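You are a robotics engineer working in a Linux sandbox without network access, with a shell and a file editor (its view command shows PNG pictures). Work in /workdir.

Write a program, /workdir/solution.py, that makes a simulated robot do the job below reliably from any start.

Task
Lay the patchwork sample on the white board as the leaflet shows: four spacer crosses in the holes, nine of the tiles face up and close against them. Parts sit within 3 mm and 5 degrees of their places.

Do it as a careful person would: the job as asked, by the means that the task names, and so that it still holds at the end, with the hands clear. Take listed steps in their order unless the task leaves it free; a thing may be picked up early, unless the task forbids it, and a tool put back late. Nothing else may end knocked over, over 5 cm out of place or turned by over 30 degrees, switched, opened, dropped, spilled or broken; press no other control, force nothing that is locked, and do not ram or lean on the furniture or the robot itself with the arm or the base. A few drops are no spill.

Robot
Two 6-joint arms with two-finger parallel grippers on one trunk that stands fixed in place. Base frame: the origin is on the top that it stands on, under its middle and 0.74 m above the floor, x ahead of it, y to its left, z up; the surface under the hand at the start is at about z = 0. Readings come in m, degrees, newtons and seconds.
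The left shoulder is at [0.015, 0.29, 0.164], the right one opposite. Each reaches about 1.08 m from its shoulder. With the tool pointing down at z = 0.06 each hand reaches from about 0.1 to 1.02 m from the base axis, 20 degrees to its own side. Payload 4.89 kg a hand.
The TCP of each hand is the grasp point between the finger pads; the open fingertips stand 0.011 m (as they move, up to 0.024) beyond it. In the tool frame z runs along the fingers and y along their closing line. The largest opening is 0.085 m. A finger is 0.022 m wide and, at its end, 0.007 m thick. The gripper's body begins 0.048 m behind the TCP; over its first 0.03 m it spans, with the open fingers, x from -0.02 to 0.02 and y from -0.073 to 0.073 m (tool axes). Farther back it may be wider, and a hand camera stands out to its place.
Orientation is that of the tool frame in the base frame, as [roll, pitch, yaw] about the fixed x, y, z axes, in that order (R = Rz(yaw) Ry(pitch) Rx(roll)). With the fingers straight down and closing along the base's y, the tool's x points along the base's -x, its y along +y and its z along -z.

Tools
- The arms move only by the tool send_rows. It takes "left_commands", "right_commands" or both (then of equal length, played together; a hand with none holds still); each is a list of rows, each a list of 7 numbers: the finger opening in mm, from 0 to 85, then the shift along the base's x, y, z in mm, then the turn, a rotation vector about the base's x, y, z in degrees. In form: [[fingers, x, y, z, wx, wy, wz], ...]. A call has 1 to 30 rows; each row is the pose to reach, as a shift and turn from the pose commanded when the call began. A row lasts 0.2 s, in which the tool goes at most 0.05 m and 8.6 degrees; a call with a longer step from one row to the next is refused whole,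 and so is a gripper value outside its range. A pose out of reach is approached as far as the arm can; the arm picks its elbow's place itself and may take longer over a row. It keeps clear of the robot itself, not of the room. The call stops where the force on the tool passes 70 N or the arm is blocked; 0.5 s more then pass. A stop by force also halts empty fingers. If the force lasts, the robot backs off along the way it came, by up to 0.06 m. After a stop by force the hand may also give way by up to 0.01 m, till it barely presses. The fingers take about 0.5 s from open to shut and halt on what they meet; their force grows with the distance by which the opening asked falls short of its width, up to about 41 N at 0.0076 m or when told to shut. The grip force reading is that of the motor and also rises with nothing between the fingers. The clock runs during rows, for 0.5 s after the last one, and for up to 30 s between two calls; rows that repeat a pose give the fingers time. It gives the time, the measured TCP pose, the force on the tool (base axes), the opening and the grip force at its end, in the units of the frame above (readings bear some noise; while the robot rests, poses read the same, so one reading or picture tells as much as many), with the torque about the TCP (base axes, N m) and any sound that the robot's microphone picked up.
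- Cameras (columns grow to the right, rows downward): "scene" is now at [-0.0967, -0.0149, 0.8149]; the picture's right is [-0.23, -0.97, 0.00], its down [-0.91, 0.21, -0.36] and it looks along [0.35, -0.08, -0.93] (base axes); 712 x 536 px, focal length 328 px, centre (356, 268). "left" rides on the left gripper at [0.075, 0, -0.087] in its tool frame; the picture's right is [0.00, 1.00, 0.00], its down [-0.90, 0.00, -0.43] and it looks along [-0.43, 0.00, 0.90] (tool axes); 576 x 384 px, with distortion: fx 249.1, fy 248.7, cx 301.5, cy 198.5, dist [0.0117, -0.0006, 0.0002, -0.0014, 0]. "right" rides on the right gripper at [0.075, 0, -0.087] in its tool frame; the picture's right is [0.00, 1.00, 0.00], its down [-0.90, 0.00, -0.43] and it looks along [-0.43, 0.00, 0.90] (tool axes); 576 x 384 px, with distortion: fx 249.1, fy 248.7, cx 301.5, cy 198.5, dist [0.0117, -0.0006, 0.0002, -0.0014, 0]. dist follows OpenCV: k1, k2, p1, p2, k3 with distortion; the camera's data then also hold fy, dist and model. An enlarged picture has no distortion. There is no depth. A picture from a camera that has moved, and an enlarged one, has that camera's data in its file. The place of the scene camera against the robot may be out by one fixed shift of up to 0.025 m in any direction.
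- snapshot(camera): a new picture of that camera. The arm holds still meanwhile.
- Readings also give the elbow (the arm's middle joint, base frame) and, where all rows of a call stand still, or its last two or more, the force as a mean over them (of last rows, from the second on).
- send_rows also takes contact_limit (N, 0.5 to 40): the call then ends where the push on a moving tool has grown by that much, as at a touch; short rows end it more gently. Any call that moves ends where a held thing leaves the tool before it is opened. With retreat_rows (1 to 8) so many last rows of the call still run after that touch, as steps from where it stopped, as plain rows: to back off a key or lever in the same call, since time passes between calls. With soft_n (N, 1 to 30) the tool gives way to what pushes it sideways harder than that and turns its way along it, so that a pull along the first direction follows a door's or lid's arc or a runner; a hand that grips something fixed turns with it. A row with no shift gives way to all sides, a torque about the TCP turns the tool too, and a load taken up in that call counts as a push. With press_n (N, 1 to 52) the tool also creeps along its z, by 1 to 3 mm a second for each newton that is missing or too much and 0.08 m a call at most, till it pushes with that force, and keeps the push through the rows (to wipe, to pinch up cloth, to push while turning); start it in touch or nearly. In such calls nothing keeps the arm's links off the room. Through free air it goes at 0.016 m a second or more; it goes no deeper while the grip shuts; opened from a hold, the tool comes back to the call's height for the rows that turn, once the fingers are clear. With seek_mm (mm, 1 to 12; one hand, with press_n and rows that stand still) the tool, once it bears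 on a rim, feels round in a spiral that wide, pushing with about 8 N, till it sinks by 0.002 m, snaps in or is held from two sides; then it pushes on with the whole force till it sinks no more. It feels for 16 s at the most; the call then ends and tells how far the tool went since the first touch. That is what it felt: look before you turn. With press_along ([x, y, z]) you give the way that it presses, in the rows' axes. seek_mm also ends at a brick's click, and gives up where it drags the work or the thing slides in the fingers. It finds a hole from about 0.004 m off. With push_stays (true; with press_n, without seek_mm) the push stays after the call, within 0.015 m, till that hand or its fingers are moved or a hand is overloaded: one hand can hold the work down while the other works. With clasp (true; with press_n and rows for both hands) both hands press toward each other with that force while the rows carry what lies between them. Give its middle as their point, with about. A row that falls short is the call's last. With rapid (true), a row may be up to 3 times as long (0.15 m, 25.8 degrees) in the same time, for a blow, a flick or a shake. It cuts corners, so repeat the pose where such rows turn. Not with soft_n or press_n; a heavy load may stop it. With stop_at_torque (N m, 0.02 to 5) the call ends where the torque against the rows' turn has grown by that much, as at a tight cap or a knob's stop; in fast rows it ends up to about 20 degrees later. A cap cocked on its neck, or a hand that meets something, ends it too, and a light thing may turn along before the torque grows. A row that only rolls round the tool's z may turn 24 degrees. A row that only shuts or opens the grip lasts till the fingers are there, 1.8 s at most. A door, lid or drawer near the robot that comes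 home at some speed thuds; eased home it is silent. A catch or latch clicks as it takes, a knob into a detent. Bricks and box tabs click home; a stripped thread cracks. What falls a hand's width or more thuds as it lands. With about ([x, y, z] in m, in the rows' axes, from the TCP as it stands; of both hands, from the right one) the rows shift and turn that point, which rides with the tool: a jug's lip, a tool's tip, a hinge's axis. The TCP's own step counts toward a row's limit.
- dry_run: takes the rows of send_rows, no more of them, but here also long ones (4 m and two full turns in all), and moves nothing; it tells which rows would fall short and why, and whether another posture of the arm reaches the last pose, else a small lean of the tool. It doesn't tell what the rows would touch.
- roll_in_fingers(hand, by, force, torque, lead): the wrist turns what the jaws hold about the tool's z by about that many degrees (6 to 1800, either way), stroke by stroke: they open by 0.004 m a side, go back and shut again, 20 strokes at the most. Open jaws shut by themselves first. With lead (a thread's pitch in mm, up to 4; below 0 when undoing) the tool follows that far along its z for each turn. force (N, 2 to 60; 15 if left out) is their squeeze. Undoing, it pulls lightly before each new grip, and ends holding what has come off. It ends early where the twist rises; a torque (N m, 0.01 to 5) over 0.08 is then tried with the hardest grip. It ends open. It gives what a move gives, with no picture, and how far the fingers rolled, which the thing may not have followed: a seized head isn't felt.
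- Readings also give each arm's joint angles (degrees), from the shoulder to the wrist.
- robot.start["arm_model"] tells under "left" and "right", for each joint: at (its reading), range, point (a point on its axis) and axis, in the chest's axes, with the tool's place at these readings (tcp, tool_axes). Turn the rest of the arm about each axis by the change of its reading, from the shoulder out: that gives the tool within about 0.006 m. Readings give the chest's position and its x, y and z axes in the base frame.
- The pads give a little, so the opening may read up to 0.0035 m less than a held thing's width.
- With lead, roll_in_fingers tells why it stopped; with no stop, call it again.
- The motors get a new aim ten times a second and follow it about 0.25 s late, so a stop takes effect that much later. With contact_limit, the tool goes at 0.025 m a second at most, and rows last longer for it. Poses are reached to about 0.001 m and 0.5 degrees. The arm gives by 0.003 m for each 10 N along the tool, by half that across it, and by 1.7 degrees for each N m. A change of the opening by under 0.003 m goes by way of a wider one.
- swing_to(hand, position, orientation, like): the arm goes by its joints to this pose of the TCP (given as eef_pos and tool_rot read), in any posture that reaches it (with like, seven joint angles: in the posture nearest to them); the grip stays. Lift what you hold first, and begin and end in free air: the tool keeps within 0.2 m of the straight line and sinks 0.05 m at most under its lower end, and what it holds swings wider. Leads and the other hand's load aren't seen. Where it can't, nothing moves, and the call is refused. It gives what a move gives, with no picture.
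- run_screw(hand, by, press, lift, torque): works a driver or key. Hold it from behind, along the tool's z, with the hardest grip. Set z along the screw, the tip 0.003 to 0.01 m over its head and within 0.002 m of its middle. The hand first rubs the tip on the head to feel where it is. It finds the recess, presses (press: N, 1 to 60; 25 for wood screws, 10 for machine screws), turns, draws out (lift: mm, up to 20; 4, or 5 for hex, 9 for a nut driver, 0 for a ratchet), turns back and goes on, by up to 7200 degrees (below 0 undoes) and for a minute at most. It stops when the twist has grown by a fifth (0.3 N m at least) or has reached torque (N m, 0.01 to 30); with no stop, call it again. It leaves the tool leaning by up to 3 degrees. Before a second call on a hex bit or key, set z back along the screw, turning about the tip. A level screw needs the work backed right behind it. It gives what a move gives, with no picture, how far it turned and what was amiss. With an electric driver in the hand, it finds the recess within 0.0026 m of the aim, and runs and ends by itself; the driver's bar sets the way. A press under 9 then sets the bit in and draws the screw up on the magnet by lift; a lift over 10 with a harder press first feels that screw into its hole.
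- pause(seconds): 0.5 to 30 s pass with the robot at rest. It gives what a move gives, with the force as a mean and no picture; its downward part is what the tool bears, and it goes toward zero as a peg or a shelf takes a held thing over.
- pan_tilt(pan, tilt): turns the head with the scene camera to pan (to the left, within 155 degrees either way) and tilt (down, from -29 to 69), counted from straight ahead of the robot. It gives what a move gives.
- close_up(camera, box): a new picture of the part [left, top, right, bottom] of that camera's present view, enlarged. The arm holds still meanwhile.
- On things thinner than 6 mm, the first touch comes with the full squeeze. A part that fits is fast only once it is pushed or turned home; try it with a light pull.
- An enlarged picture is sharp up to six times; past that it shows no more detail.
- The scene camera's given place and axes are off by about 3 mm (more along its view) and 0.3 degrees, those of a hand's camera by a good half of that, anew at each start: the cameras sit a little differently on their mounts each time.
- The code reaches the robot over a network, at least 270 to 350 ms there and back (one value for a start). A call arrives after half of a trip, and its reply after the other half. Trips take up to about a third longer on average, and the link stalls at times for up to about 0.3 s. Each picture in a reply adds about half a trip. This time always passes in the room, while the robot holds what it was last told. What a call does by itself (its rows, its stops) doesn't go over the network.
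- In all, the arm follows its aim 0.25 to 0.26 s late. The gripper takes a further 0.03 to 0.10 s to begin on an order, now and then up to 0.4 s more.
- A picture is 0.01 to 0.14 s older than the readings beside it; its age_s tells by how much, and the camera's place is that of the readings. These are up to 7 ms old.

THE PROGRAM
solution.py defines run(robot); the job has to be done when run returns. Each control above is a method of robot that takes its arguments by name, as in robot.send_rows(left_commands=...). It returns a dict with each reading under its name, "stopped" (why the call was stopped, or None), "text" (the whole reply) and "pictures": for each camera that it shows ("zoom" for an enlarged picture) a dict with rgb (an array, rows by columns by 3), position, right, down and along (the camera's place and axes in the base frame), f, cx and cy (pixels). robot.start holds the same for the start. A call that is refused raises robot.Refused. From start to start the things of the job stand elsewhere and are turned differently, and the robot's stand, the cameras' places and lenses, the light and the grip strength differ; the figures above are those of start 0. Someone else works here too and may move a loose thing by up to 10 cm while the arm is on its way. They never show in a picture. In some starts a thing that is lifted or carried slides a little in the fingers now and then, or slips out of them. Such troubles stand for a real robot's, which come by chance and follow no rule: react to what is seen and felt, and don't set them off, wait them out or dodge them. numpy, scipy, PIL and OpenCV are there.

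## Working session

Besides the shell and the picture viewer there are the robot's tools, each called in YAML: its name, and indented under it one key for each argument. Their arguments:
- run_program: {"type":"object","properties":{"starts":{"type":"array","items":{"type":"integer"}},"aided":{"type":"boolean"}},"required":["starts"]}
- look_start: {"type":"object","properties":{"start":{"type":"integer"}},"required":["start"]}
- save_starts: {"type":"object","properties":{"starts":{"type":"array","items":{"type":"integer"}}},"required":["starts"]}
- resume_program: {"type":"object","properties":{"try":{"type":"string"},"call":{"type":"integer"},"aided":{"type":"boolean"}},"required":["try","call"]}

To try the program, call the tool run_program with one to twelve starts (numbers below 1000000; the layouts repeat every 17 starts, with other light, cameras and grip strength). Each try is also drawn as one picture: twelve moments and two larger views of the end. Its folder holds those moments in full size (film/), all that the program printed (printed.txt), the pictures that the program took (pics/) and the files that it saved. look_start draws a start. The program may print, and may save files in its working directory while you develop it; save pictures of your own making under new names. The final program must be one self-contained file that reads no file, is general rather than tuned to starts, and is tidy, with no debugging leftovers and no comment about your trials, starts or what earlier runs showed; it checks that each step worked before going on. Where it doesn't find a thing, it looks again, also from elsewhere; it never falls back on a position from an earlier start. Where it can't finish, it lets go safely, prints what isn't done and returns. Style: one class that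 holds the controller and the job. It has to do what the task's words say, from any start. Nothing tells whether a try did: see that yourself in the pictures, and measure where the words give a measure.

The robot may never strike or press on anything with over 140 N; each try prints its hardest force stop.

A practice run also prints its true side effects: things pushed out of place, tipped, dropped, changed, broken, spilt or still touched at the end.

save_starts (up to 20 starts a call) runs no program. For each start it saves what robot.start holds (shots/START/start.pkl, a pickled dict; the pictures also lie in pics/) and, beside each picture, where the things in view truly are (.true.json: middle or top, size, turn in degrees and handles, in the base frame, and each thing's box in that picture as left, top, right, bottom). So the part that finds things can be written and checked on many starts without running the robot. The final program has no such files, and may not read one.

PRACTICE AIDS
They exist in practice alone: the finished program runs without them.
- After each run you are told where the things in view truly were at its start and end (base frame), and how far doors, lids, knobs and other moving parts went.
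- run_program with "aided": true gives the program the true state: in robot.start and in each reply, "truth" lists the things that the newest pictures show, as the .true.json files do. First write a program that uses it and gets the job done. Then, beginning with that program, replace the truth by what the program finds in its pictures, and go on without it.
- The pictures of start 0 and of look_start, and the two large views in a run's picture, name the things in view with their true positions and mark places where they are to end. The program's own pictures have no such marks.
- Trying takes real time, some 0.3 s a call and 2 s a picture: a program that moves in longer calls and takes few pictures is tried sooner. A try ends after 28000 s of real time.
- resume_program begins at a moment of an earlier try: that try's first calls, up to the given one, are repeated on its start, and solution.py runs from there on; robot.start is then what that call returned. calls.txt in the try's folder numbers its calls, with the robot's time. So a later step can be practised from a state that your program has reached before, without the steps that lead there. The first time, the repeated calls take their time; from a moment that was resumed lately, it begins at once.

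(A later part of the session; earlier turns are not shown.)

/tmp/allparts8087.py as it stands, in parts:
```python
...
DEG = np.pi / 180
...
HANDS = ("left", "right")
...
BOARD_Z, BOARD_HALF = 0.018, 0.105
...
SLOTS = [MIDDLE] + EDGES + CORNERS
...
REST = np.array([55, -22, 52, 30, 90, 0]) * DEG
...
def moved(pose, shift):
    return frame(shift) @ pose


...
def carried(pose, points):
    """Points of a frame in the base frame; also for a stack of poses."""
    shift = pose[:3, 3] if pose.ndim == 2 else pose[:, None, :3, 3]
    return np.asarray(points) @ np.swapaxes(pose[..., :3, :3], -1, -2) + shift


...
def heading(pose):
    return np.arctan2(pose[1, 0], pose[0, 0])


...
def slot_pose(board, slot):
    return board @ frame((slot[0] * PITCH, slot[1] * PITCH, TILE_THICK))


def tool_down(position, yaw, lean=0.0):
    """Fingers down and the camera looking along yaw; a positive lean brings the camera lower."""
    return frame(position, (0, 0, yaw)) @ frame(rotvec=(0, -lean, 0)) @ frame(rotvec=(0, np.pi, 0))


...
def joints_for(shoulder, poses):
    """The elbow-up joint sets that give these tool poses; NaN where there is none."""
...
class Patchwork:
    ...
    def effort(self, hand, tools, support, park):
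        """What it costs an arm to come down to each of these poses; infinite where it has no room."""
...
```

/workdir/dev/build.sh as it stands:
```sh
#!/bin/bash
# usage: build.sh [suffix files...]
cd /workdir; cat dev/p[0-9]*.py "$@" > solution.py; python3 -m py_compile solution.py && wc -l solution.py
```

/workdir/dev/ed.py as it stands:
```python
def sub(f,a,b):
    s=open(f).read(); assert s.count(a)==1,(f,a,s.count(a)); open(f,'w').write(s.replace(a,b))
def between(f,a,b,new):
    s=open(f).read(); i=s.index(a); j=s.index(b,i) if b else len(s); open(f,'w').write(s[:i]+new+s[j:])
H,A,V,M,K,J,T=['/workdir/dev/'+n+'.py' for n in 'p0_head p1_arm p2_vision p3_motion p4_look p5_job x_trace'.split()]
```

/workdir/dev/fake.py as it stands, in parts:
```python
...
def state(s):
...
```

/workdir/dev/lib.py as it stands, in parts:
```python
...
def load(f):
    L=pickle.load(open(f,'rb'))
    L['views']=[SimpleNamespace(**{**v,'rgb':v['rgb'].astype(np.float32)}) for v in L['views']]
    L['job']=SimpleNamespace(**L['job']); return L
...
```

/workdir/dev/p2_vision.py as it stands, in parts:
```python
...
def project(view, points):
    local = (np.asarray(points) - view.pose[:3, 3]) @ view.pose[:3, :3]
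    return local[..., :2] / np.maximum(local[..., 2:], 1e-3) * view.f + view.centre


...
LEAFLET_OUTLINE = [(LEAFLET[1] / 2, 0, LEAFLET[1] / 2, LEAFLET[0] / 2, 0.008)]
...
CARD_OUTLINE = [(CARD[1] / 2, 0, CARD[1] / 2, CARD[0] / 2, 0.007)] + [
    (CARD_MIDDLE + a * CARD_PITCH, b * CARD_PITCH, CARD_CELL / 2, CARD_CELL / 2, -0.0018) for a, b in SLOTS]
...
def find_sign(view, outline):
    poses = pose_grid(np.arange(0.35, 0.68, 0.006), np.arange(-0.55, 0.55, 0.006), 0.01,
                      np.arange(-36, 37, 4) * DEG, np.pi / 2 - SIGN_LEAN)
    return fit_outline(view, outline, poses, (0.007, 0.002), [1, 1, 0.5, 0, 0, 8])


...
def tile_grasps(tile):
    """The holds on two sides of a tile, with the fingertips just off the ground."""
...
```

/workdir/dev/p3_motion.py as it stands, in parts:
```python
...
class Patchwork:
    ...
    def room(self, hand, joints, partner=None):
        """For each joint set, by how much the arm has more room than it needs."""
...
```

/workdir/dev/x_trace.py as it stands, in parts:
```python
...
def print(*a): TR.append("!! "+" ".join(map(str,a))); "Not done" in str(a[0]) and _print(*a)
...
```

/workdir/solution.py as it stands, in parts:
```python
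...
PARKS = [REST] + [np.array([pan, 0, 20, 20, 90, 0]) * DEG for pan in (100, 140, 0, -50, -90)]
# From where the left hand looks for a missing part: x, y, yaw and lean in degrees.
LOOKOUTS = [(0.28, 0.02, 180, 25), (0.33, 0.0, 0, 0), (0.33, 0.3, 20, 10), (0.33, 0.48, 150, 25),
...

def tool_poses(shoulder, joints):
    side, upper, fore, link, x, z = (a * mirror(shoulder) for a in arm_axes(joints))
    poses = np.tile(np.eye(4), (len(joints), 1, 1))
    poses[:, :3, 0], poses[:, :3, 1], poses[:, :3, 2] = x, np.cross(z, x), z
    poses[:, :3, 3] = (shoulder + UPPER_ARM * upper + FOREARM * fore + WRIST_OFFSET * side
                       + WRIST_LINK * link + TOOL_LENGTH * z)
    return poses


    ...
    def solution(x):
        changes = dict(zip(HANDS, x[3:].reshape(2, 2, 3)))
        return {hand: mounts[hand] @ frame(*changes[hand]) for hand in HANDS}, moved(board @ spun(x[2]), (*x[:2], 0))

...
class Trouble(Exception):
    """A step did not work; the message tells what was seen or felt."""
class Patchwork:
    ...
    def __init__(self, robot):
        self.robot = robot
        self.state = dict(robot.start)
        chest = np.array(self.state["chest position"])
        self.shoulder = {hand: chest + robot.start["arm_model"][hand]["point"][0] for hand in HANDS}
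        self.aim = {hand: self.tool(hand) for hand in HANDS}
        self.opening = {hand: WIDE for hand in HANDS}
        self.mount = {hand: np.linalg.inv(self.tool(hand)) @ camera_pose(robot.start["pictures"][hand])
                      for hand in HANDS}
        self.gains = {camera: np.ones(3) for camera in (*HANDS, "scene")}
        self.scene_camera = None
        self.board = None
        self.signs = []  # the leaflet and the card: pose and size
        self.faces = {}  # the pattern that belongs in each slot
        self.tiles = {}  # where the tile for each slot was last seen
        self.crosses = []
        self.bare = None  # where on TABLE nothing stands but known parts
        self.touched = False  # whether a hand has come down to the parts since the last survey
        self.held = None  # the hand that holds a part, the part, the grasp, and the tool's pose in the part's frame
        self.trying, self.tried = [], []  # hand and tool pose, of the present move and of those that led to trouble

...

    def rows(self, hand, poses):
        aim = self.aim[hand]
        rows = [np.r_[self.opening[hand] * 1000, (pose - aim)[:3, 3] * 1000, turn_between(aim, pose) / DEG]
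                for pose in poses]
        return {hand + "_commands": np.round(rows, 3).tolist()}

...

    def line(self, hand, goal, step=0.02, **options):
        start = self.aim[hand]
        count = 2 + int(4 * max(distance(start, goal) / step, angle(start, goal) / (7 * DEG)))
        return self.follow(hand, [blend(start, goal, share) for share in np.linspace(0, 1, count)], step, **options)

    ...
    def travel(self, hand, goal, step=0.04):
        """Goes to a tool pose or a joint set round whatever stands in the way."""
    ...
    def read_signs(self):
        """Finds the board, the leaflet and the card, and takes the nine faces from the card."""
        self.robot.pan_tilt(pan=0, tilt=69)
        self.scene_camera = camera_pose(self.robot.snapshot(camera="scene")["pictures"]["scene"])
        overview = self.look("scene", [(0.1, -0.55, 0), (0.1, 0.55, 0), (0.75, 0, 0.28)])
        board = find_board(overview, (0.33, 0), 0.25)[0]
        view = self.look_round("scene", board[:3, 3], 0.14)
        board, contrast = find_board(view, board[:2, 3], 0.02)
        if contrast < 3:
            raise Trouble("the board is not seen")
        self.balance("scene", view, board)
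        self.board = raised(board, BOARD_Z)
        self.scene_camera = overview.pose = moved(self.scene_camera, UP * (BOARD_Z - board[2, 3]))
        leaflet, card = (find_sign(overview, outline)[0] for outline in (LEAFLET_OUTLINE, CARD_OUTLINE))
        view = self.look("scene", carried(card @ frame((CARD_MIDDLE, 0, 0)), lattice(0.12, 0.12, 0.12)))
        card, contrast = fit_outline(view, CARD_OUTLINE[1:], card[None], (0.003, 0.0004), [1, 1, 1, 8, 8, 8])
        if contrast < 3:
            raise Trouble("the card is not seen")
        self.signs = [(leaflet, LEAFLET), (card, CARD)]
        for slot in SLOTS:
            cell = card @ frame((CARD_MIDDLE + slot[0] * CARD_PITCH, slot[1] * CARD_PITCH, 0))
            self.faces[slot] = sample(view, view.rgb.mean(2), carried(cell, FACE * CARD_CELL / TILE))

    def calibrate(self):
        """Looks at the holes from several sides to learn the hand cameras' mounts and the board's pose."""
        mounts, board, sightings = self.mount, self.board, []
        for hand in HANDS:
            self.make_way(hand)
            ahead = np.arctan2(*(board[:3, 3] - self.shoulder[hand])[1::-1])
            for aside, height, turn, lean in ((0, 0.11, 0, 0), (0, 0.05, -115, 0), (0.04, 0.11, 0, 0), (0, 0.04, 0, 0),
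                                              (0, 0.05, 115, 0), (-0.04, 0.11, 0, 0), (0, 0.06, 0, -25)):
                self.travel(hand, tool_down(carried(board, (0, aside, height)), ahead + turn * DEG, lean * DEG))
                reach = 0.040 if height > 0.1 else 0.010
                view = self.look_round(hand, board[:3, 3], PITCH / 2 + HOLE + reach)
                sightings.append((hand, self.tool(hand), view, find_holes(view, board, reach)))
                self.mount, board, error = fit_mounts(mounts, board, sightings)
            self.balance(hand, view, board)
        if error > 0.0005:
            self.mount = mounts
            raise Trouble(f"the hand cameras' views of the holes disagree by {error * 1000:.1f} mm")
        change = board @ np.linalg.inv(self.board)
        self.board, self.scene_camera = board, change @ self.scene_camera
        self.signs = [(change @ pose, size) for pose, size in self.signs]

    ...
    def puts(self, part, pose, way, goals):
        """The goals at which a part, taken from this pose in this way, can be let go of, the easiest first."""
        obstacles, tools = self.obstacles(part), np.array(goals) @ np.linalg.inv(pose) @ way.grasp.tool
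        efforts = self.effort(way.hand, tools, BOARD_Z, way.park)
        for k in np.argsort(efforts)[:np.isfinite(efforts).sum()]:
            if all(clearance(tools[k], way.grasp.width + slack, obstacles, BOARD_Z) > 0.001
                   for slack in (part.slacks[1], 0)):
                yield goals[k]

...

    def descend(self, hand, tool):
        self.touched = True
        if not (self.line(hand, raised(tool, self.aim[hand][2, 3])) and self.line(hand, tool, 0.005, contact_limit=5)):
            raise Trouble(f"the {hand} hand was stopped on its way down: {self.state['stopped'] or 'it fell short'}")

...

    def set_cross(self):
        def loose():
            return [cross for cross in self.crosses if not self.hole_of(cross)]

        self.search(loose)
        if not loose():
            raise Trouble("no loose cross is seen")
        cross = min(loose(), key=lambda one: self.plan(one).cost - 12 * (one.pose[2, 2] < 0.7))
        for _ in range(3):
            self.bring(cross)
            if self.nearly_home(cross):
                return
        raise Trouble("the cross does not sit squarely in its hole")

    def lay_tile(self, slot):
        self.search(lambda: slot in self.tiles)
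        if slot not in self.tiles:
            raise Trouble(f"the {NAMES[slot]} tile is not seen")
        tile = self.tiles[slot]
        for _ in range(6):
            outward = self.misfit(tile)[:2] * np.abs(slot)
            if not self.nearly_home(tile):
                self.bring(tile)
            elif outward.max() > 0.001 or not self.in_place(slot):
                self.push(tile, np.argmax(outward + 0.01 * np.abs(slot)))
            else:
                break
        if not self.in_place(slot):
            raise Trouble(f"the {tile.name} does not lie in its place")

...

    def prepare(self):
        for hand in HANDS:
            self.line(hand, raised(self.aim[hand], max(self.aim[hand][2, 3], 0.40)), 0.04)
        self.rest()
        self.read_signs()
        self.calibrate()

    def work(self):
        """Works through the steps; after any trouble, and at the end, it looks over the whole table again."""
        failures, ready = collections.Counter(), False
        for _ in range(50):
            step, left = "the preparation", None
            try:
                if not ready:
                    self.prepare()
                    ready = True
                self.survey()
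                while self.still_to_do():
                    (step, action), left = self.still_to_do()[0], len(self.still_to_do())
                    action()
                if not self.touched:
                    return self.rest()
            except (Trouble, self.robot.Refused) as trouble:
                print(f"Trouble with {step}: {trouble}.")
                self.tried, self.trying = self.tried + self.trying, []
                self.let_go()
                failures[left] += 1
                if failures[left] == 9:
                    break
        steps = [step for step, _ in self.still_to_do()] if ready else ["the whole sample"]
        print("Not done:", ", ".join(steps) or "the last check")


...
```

```bash
cd /workdir; cat dev/mc.py; cat dev/fake.py | head -60
```

```text
from fake import *
import copy
from scipy.spatial import cKDTree
kind,seed,n=sys.argv[1],int(sys.argv[2]),int(sys.argv[3]); rng=np.random.default_rng(seed)
LAY=sorted({int(f.split('start')[-1].split('/')[0])%17 for f in glob.glob('/workdir/runs/*/first.pkl')})
S={s:state(s) for s in LAY}; bad=0; k=0; costs=[]
while k<n:
    s=rng.choice(LAY); p=copy.copy(S[s]); p.tiles={a:new_tile(a,t.pose) for a,t in p.tiles.items()}; p.crosses=[new_cross(c.pose) for c in p.crosses]
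    seats=[new_cross(moved(hole_pose(p.board,c),-UP*PEG)) for c in CORNERS]
    a=rng.uniform(0,7); d=np.array([np.cos(a),np.sin(a),0])
    if kind=='tile':
        i=rng.integers(9); slot=SLOTS[i]
        if slot not in p.tiles: continue
        p.crosses=seats
        for q in SLOTS[:i]: p.tiles[q]=new_tile(q,slot_pose(p.board,q))
        part=p.tiles[slot]; part.pose=moved(part.pose,d*rng.uniform(.06,.1))@spun(rng.uniform(-.3,.3))
    else:
        i=rng.integers(len(p.crosses)); part=p.crosses[i]; p.crosses=seats[:i]+p.crosses[i:]
        rest=spun(rng.uniform(0,7))@LYING[rng.random()<.3]
        if kind=='cross': part.pose=moved(rest,part.pose[:3,3]*(1,1,0)+d*rng.uniform(.06,.11))
        elif kind=='edge':
            at=p.board[:3,3]*(1,1,0)+np.array([rng.uniform(-.11,.11),-rng.uniform(.11,.15),0]); part.pose=moved(rest,at)
        else:
            at=p.board[:3,3]*(1,1,0)+d*rng.uniform(0,.18); part.pose=moved(rest,at+UP*BOARD_Z*(np.abs(at-p.board[:3,3])[:2].max()<.1))
    ob=p.obstacles(part); pts=carried(part.pose,part.points); ob=ob[ob[:,2]>pts[:,2].min()+.003]
    if cKDTree(ob[:,:2]).query(pts[:,:2])[0].min()<(.0015 if kind=='edge' else .003): continue
    if min(room_to_sign(np.insert(pts,3,0,1),*sg) for sg in p.signs)<.003 or abs(pts[:,1]).max()>.6 or pts[:,0].min()<-.11: continue
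    k+=1; t=time.time(); w=p.plan(part); costs.append(w.cost)
    if np.isinf(w.cost) or w.free<.0005:
        bad+=1; print(s,part.name,pts.mean(0),'board',p.board[:2,3],'none' if np.isinf(w.cost) else f'free {w.free*1e3:.1f}',f'{time.time()-t:.0f}s',flush=True)
print(kind,'bad',bad,'of',n,np.percentile(costs,[50,75,90]))
from off import *
import os
class Refused(Exception): pass
def board_of(s):
    f=f'/workdir/shots/{s}/board.npy'
    if not os.path.exists(f):
        st=pickle.load(open(f'/workdir/shots/{s}/start.pkl','rb')); b=find_board(mkview(st['pictures']['scene']),(0.33,0),0.25)[0]
        np.save(f,b[:2,3])
    b=np.load(f); return round((b[0]-.02)/.05)*.05+.02, round(b[1]/.05)*.05
def state(s):
    fs=sorted(f for f in glob.glob('/workdir/runs/*/first.pkl') if int(f.split('start')[-1].split('/')[0])%17==s)
    st=pickle.load(open(f'/workdir/shots/{s}/start.pkl','rb'))
    if fs:
        p=Patchwork(SimpleNamespace(start=st)); d=pickle.load(open(fs[-1],'rb'))
        for k in ('board','signs','faces','bare'): setattr(p,k,d[k])
        p.tiles={k:new_tile(k,t.pose) for k,t in d['tiles'].items()}; p.crosses=[new_cross(c.pose) for c in d['crosses']]
        for h in HANDS: set_joints(p,h,REST)
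        return p
    p=offline(s,False); p.board=frame((*board_of(s),BOARD_Z))
    p.bare&=~(np.abs(carried(np.linalg.inv(p.board),TABLE)[...,:2])<.105).all(2)
    for n,pos,yaw,tilt in truth(s):
        if n=='spacer cross':
            c=frame((*pos[:2],0))@spun(yaw*DEG)
            p.crosses.append(new_cross(c@LYING[0] if pos[2]<.012 else moved(c,UP*(pos[2]-.018))))
    return p
class Fake:
    Refused=Refused
    def __init__(s,p): s.p=p; s.n=0; s.t=0; s.start=p.robot.start; s.least=1
    def send_rows(s,press_n=None,press_along=None,**k):
        p=s.p; h=[x for x in HANDS if x+'_commands' in k][0]; rows=np.array(k[h+'_commands']); s.n+=1; s.t+=len(rows)*.2+.9
        assert len(rows)<=30
        d=np.diff(np.vstack([np.zeros(6),rows[:,1:]]),axis=0); assert np.linalg.norm(d[:,:3],axis=1).max()<50,d
        R=Rotation.from_rotvec(np.vstack([np.zeros(3),rows[:,4:]])*DEG); assert (R[1:]*R[:-1].inv()).magnitude().max()<8.6*DEG
        aim=p.aim[h].copy()
        for r in rows:
            T=frame(rotvec=r[4:]*DEG)@aim; T[:3,3]=aim[:3,3]+r[1:4]/1000
            j=joints_for(p.shoulder[h],T[None]); rm=p.room(h,j)[0]
            if rm<-.012: print('   tight',h,T[:3,3],rm)
        if press_n:
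            T=moved(T,np.array(press_along)*len(rows)*.0003*press_n)
            if p.held: T=moved(T,UP*max(0,(s.goal-T@np.linalg.inv(p.held.grip))[2,3]))
        set_joints(p,h,joints_for(p.shoulder[h],T[None])[0]); p.aim[h]=aim
        g=rows[-1,0]/1000
        if p.held and p.held.hand==h: g=max(g,p.held.grasp.width)
        return {h+'_finger_gap':g,'stopped':None}
def simulate(s,verbose=True):
    p=state(s); r=p.robot=Fake(p); out=[]
    p.see=lambda h,part:None; p.see_held=lambda:p.held.grip; p.search=lambda f:None
    put,plan=p.put,p.plan
    def put2(goal): r.goal=goal; put(goal)
    def plan2(part):
        t=time.time(); w=plan(part)
        if np.isinf(w.cost): return w
        relay=min(distance(w.goal,g) for g in p.homes(part))>.001
        if w.cost>3.5 or relay: out.append(f"{NAME.get(part.slot,'cross')[:5]}({part.pose[0,3]:.2f},{part.pose[1,3]:.2f}) {w.hand[0]} p{w.park[0]/DEG:.0f} l{np.arccos(min(1,-w.grasp.tool[2,2]))/DEG:.0f} f{w.free*1e3:.0f} c{w.cost:.0f}{' RELAY' if relay else ''} {time.time()-t:.0f}s")
        return w
    p.put,p.plan=put2,plan2
    for name,action in p.still_to_do():
        try: action()
        except Trouble as e:
```

```bash
cd /workdir; cat > /tmp/t.py <<'E'
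import sys; sys.path.insert(0,'/workdir/dev')
from lib import *
import os
rows={}
for f in sorted(glob.glob('runs/01[6-9]_start*/first.pkl')):
    s=int(f.split('start')[1].split('/')[0])%17
    if s in rows: continue
    d=pickle.load(open(f,'rb')); rows[s]=d
for s,d in sorted(rows.items()):
    print(s,'board',d['board'][:2,3].round(3),round(heading(d['board'])/DEG,1),'signs',[(p[:2,3].round(3).tolist(),round(heading(p)/DEG)) for p,_ in d['signs']],'shoulder',d['shoulder']['left'].round(3))
E
OMP_NUM_THREADS=1 python3 /tmp/t.py
```

```text
0 board [ 0.32 -0.1 ] -0.0 signs [([0.504, 0.095], -4), ([0.543, -0.33], 21)] shoulder [0.06  0.42  0.164]
1 board [ 0.32 -0.05] 0.0 signs [([0.481, 0.07], 3), ([0.482, -0.376], 4)] shoulder [0.06  0.42  0.164]
2 board [0.27 0.05] -0.1 signs [([0.49, 0.244], -7), ([0.49, -0.207], -13)] shoulder [0.06  0.42  0.164]
3 board [ 0.32 -0.  ] 0.1 signs [([0.51, 0.15], -3), ([0.533, -0.294], 9)] shoulder [0.06  0.42  0.164]
4 board [ 0.32 -0.  ] 0.1 signs [([0.532, 0.173], 4), ([0.544, -0.243], -1)] shoulder [0.06  0.42  0.164]
5 board [ 0.27 -0.05] -0.0 signs [([0.476, 0.122], -5), ([0.519, -0.235], -10)] shoulder [0.06  0.42  0.164]
6 board [ 0.32 -0.  ] -0.1 signs [([0.535, 0.137], 0), ([0.542, -0.242], -4)] shoulder [0.06  0.42  0.164]
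7 board [ 0.32 -0.  ] -0.0 signs [([0.533, 0.189], 0), ([0.543, -0.238], -17)] shoulder [0.06  0.42  0.164]
8 board [ 0.32 -0.1 ] -0.1 signs [([0.55, 0.052], 2), ([0.499, -0.369], 1)] shoulder [0.06  0.42  0.164]
9 board [0.32 0.05] 0.1 signs [([0.548, 0.174], -4), ([0.532, -0.223], 6)] shoulder [0.06  0.42  0.164]
10 board [ 0.32 -0.  ] 0.1 signs [([0.51, 0.188], -1), ([0.548, -0.194], -11)] shoulder [0.06  0.42  0.164]
11 board [ 0.27 -0.05] -0.1 signs [([0.485, 0.081], -4), ([0.509, -0.286], -4)] shoulder [0.06  0.42  0.164]
12 board [ 0.32 -0.  ] 0.1 signs [([0.534, 0.136], -8), ([0.561, -0.257], 0)] shoulder [0.06  0.42  0.164]
13 board [0.32 0.  ] 0.0 signs [([0.533, 0.146], -2), ([0.515, -0.253], -6)] shoulder [0.06  0.42  0.164]
14 board [0.27 0.15] 0.1 signs [([0.505, 0.312], -2), ([0.529, -0.049], 2)] shoulder [0.06  0.42  0.164]
15 board [ 0.27 -0.1 ] 0.0 signs [([0.456, 0.087], 2), ([0.496, -0.314], -7)] shoulder [0.06  0.42  0.164]
16 board [ 0.32 -0.  ] 0.0 signs [([0.563, 0.155], 2), ([0.544, -0.22], 14)] shoulder [0.06  0.42  0.164]
```

```bash
cd /workdir/dev; cat > /tmp/t.py <<'E'
import sys; sys.path.insert(0,'/workdir/dev')
from fake import *
p=state(1); b0=p.board.copy(); s0=list(p.signs)
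for x in (.22,.27,.32,.37,.42):
    for y in (-.2,-.15,-.1,0,.1,.15,.2):
        sh=np.array([x,y,BOARD_Z])-b0[:3,3]; p.board=moved(b0,sh); p.signs=[(moved(a,sh),b) for a,b in s0]
        out=[]
        for hand in HANDS:
            ahead = np.arctan2(*(p.board[:3, 3] - p.shoulder[hand])[1::-1])
            T=np.array([tool_down(carried(p.board, (0, aside, height)), ahead + turn * DEG, lean * DEG) for aside, height, turn, lean in ((0, 0.11, 0, 0), (0, 0.05, -115, 0), (0.04, 0.11, 0, 0), (0, 0.04, 0, 0),(0, 0.05, 115, 0), (-0.04, 0.11, 0, 0), (0, 0.06, 0, -25))])
            r=p.room(hand,joints_for(p.shoulder[hand],T),REST); out.append([(k,int(v*1000)) for k,v in enumerate(r) if v<0.002])
        sl=[]
        for slot in SLOTS:
            T=np.array([g.tool for g in tile_grasps(slot_pose(p.board,slot)) if g.cost==0])
            e=np.min([p.effort(h,T,BOARD_Z,REST) for h in HANDS],0); 
            if e.max()>5: sl.append((slot,np.round(e,0).tolist()))
        print(x,y,out,sl)
E
OMP_NUM_THREADS=1 python3 /tmp/t.py
```

```text
0.22 -0.2 [[], []] []
0.22 -0.15 [[], []] []
0.22 -0.1 [[], []] []
0.22 0 [[], []] [((-1, 0), [12.0, 5.0, 2.0, 5.0])]
0.22 0.1 [[], []] []
0.22 0.15 [[], []] []
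0.22 0.2 [[], []] []
0.27 -0.2 [[], []] []
0.27 -0.15 [[], []] []
0.27 -0.1 [[], []] []
0.27 0 [[], []] []
0.27 0.1 [[], []] []
0.27 0.15 [[], []] []
0.27 0.2 [[], []] []
0.32 -0.2 [[], []] []
0.32 -0.15 [[], []] []
0.32 -0.1 [[], []] []
0.32 0 [[], []] []
0.32 0.1 [[], []] []
0.32 0.15 [[], []] []
0.32 0.2 [[], []] []
0.37 -0.2 [[], []] []
0.37 -0.15 [[], []] []
0.37 -0.1 [[], []] []
0.37 0 [[], []] []
0.37 0.1 [[], []] []
0.37 0.15 [[], []] []
0.37 0.2 [[], []] []
0.42 -0.2 [[], []] []
0.42 -0.15 [[], []] []
0.42 -0.1 [[], []] []
0.42 0 [[], []] []
0.42 0.1 [[], []] []
0.42 0.15 [[], []] []
0.42 0.2 [[], []] []
```

```bash
cd /workdir/dev; cat > /tmp/e.py <<'E'
from ed import *
sub(J,'''        obstacles, tools = self.obstacles(part), np.array(goals) @ np.linalg.inv(pose) @ way.grasp.tool
''','''        if not goals:
            return
        obstacles, tools = self.obstacles(part), np.array(goals) @ np.linalg.inv(pose) @ way.grasp.tool
''')
sub(K,'''        self.robot.pan_tilt(pan=0, tilt=69)
''','''        self.robot.pan_tilt(pan=next(self.head_pans), tilt=69)
''')
sub(M,'''        self.scene_camera = None
''','''        self.head_pans = itertools.cycle((0, 12, -12))  # each new look for the board and the card takes the next
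        self.scene_camera = None
''')
sub(J,'''            except (Trouble, self.robot.Refused) as trouble:
''','''            except (Trouble, self.robot.Refused, ValueError) as trouble:  # a fit with no solution is a ValueError
''')
E
PYTHONPATH=. python3 /tmp/e.py; ./build.sh; cd ..; awk 'length>120{print FILENAME": "FNR": "length}' solution.py; cat > dev/unused.py <<'E'
import ast,re,collections
src=open('/workdir/solution.py').read(); t=ast.parse(src)
words=collections.Counter(re.findall(r'[A-Za-z_]\w*',src))
for n in ast.walk(t):
    if isinstance(n,(ast.FunctionDef,ast.ClassDef)) and words[n.name]<2: print('unused def',n.name)
    if isinstance(n,ast.FunctionDef):
        loads={x.id for x in ast.walk(n) if isinstance(x,ast.Name) and isinstance(x.ctx,ast.Load)}
        stores={x.id for x in ast.walk(n) if isinstance(x,ast.Name) and isinstance(x.ctx,ast.Store)}|{a.arg for a in n.args.args}
        u=stores-loads-{'_','self'}
        if u: print('unused in',n.name,u)
loads={x.id for x in ast.walk(t) if isinstance(x,ast.Name) and isinstance(x.ctx,ast.Load)}
for n in t.body:
    if isinstance(n,ast.Assign):
        for x in ast.walk(n.targets[0]):
            if isinstance(x,ast.Name) and x.id not in loads: print('unused const',x.id)
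    if isinstance(n,(ast.Import,ast.ImportFrom)):
        for a in n.names:
            if (a.asname or a.name) not in loads: print('unused import',a.name)
attrs=collections.Counter(x.attr for x in ast.walk(t) if isinstance(x,ast.Attribute) and isinstance(x.ctx,ast.Load))
for x in ast.walk(t):
    if isinstance(x,ast.Attribute) and isinstance(x.ctx,ast.Store) and not attrs[x.attr]: print('attr never read',x.attr)
    if isinstance(x,ast.Call) and getattr(x.func,'id','')=='SimpleNamespace':
        for k in x.keywords:
            if k.arg and not attrs[k.arg]: print('field never read',k.arg)
print([n.name for n in ast.walk(t) if isinstance(n,ast.FunctionDef) and not ast.get_docstring(n) and n.end_lineno-n.lineno>5])
E
python3 dev/unused.py; grep -n -i -E "start [0-9]|trial|run [0-9]|earlier|debug|open\(|pickle|TODO" solution.py
```

```text
1530 solution.py
unused def __init__
['tool_poses', '__init__', 'set_cross', 'lay_tile', 'leg', 'doubt', 'fit']
420:    freedom scales the trial shifts and turns (base axes) with the width of the band.
433:        trials = random.normal(size=(len(poses), 6)) * freedom * band / 3
434:        trials[::40] = 0
435:        poses[:, :3, 3] += trials[:, :3]
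436:        poses[:, :3, :3] = Rotation.from_rotvec(trials[:, 3:]).as_matrix() @ poses[:, :3, :3]
880:        """Comes to a pose precisely. The arm ignores tiny steps, so each trial begins with a hop."""
```

```bash
cd /workdir; python3 --version; cat > /tmp/t.py <<'E'
import sys; sys.path.insert(0,'/workdir/dev')
from lib import *
for d in sys.argv[1:]:
    L=pickle.load(open(d+'/log.pkl','rb')); V=[SimpleNamespace(**{**v,'rgb':v['rgb'].astype(np.float32)}) for v in L['views'][:3]]; J=L['job']; del L
    v=V[0]; v.pose=J['scene_camera']
    (lp,lc),(cp,cc)=(find_sign(v,o) for o in (LEAFLET_OUTLINE,CARD_OUTLINE))
    w=copy=SimpleNamespace(**vars(v)); w.rgb=v.rgb.copy()
    q=project(v,carried(lp,[(-.02,-.23,0),(-.02,.23,0),(.32,.23,0),(.32,-.23,0)])).astype(np.int32); cv2.fillPoly(w.rgb,[q],v.rgb[-20,350].tolist())
    print(d,round(lc,1),round(cc,1),'without leaflet',round(find_sign(w,LEAFLET_OUTLINE)[1],1),flush=True)
E
(OMP_NUM_THREADS=1 python3 /tmp/t.py runs/017_start* > /tmp/o1.txt 2>&1 & OMP_NUM_THREADS=1 python3 /tmp/t.py runs/016_start* > /tmp/o2.txt 2>&1; wait; cat /tmp/o1.txt /tmp/o2.txt)
```

```text
Python 3.13.15
runs/017_start51 7.2 5.7 without leaflet 3.2
runs/017_start52 7.5 5.9 without leaflet 3.3
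runs/017_start54 8.0 6.8 without leaflet 3.7
runs/017_start55 7.2 6.3 without leaflet 3.2
runs/017_start57 6.6 5.9 without leaflet 3.0
runs/017_start58 7.2 6.4 without leaflet 3.4
runs/017_start59 6.8 6.1 without leaflet 3.7
runs/017_start60 6.9 5.8 without leaflet 3.1
runs/017_start61 7.2 5.8 without leaflet 3.2
runs/017_start63 7.5 6.4 without leaflet 3.3
runs/017_start66 8.0 5.6 without leaflet 3.3
runs/017_start67 6.7 5.9 without leaflet 3.0
runs/016_start34 7.4 6.1 without leaflet 3.4
runs/016_start35 8.3 6.2 without leaflet 3.7
runs/016_start36 6.1 6.0 without leaflet 3.1
runs/016_start37 6.8 5.7 without leaflet 3.0
runs/016_start39 7.0 5.8 without leaflet 3.3
runs/016_start42 6.7 6.0 without leaflet 3.6
runs/016_start43 7.2 6.8 without leaflet 3.3
runs/016_start45 7.8 6.5 without leaflet 3.4
runs/016_start46 7.4 6.0 without leaflet 3.3
runs/016_start48 7.0 6.0 without leaflet 3.1
runs/016_start49 7.6 6.0 without leaflet 3.1
runs/016_start50 7.0 6.7 without leaflet 3.5
```

```bash
cd /workdir/dev; cat > /tmp/e.py <<'E'
from ed import *
sub(K,'''        leaflet, card = (find_sign(overview, outline)[0] for outline in (LEAFLET_OUTLINE, CARD_OUTLINE))
''','''        leaflet, contrast = find_sign(overview, LEAFLET_OUTLINE)
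        if contrast < 4:
            raise Trouble("the leaflet is not seen")
        card = find_sign(overview, CARD_OUTLINE)[0]
''')
sub(V,'freedom scales the trial shifts and turns (base axes)','freedom scales the random shifts and turns (base axes)')
sub(V,'''        trials = random.normal(size=(len(poses), 6)) * freedom * band / 3
        trials[::40] = 0
        poses[:, :3, 3] += trials[:, :3]
        poses[:, :3, :3] = Rotation.from_rotvec(trials[:, 3:]).as_matrix() @ poses[:, :3, :3]
''','''        changes = random.normal(size=(len(poses), 6)) * freedom * band / 3
        changes[::40] = 0
        poses[:, :3, 3] += changes[:, :3]
        poses[:, :3, :3] = Rotation.from_rotvec(changes[:, 3:]).as_matrix() @ poses[:, :3, :3]
''')
sub(M,'so each trial begins with a hop','so each correction begins with a hop')
sub(A,'''def tool_poses(shoulder, joints):
''','''def tool_poses(shoulder, joints):
    """The tool pose for each joint set."""
''')
sub(H,'''# From where the left hand looks for a missing part''','''# From where a hand looks at the holes: offset along the board's y and height, then turn and lean in degrees.
HOLE_VIEWS = [(0, 0.11, 0, 0), (0, 0.05, -115, 0), (0.04, 0.11, 0, 0), (0, 0.04, 0, 0),
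              (0, 0.05, 115, 0), (-0.04, 0.11, 0, 0), (0, 0.06, 0, -25)]
# From where the left hand looks for a missing part''')
between(K,'            for aside, height, turn, lean in ((0, 0.11','                self.travel(hand, tool_down(carried(board','''            for aside, height, turn, lean in HOLE_VIEWS:
''')
sub(J,'''    def set_cross(self):
''','''    def set_cross(self):
        """Sets one loose cross in an empty hole; those that lie go first, while the board has room."""
''')
sub(J,'''    def lay_tile(self, slot):
''','''    def lay_tile(self, slot):
        """Brings a tile to its slot and pushes it inward until it is seen to lie against the crosses."""
''')
sub(J,'''    def prepare(self):
''','''    def prepare(self):
        """Clears the scene camera's view, reads the card and calibrates the cameras."""
''')
sub(J,'''    def descend(self, hand, tool):
''','''    def descend(self, hand, tool):
        """Goes level to over a pose, then down to it, stopping at a touch."""
''')
sub(M,'''    def rows(self, hand, poses):
''','''    def rows(self, hand, poses):
        """The poses as commands: shifts and turns from the present aim, at the present opening."""
''')
sub(M,'''    def line(self, hand, goal, step=0.02, **options):
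''','''    def line(self, hand, goal, step=0.02, **options):
        """Goes straight to a pose; tells whether it was reached."""
''')
E
PYTHONPATH=. python3 /tmp/e.py; ./build.sh; cd ..; awk 'length>120{print FILENAME": "FNR": "length}' solution.py; python3 dev/unused.py
```

```text
1542 solution.py
unused def __init__
['__init__', 'leg', 'doubt', 'fit']
```

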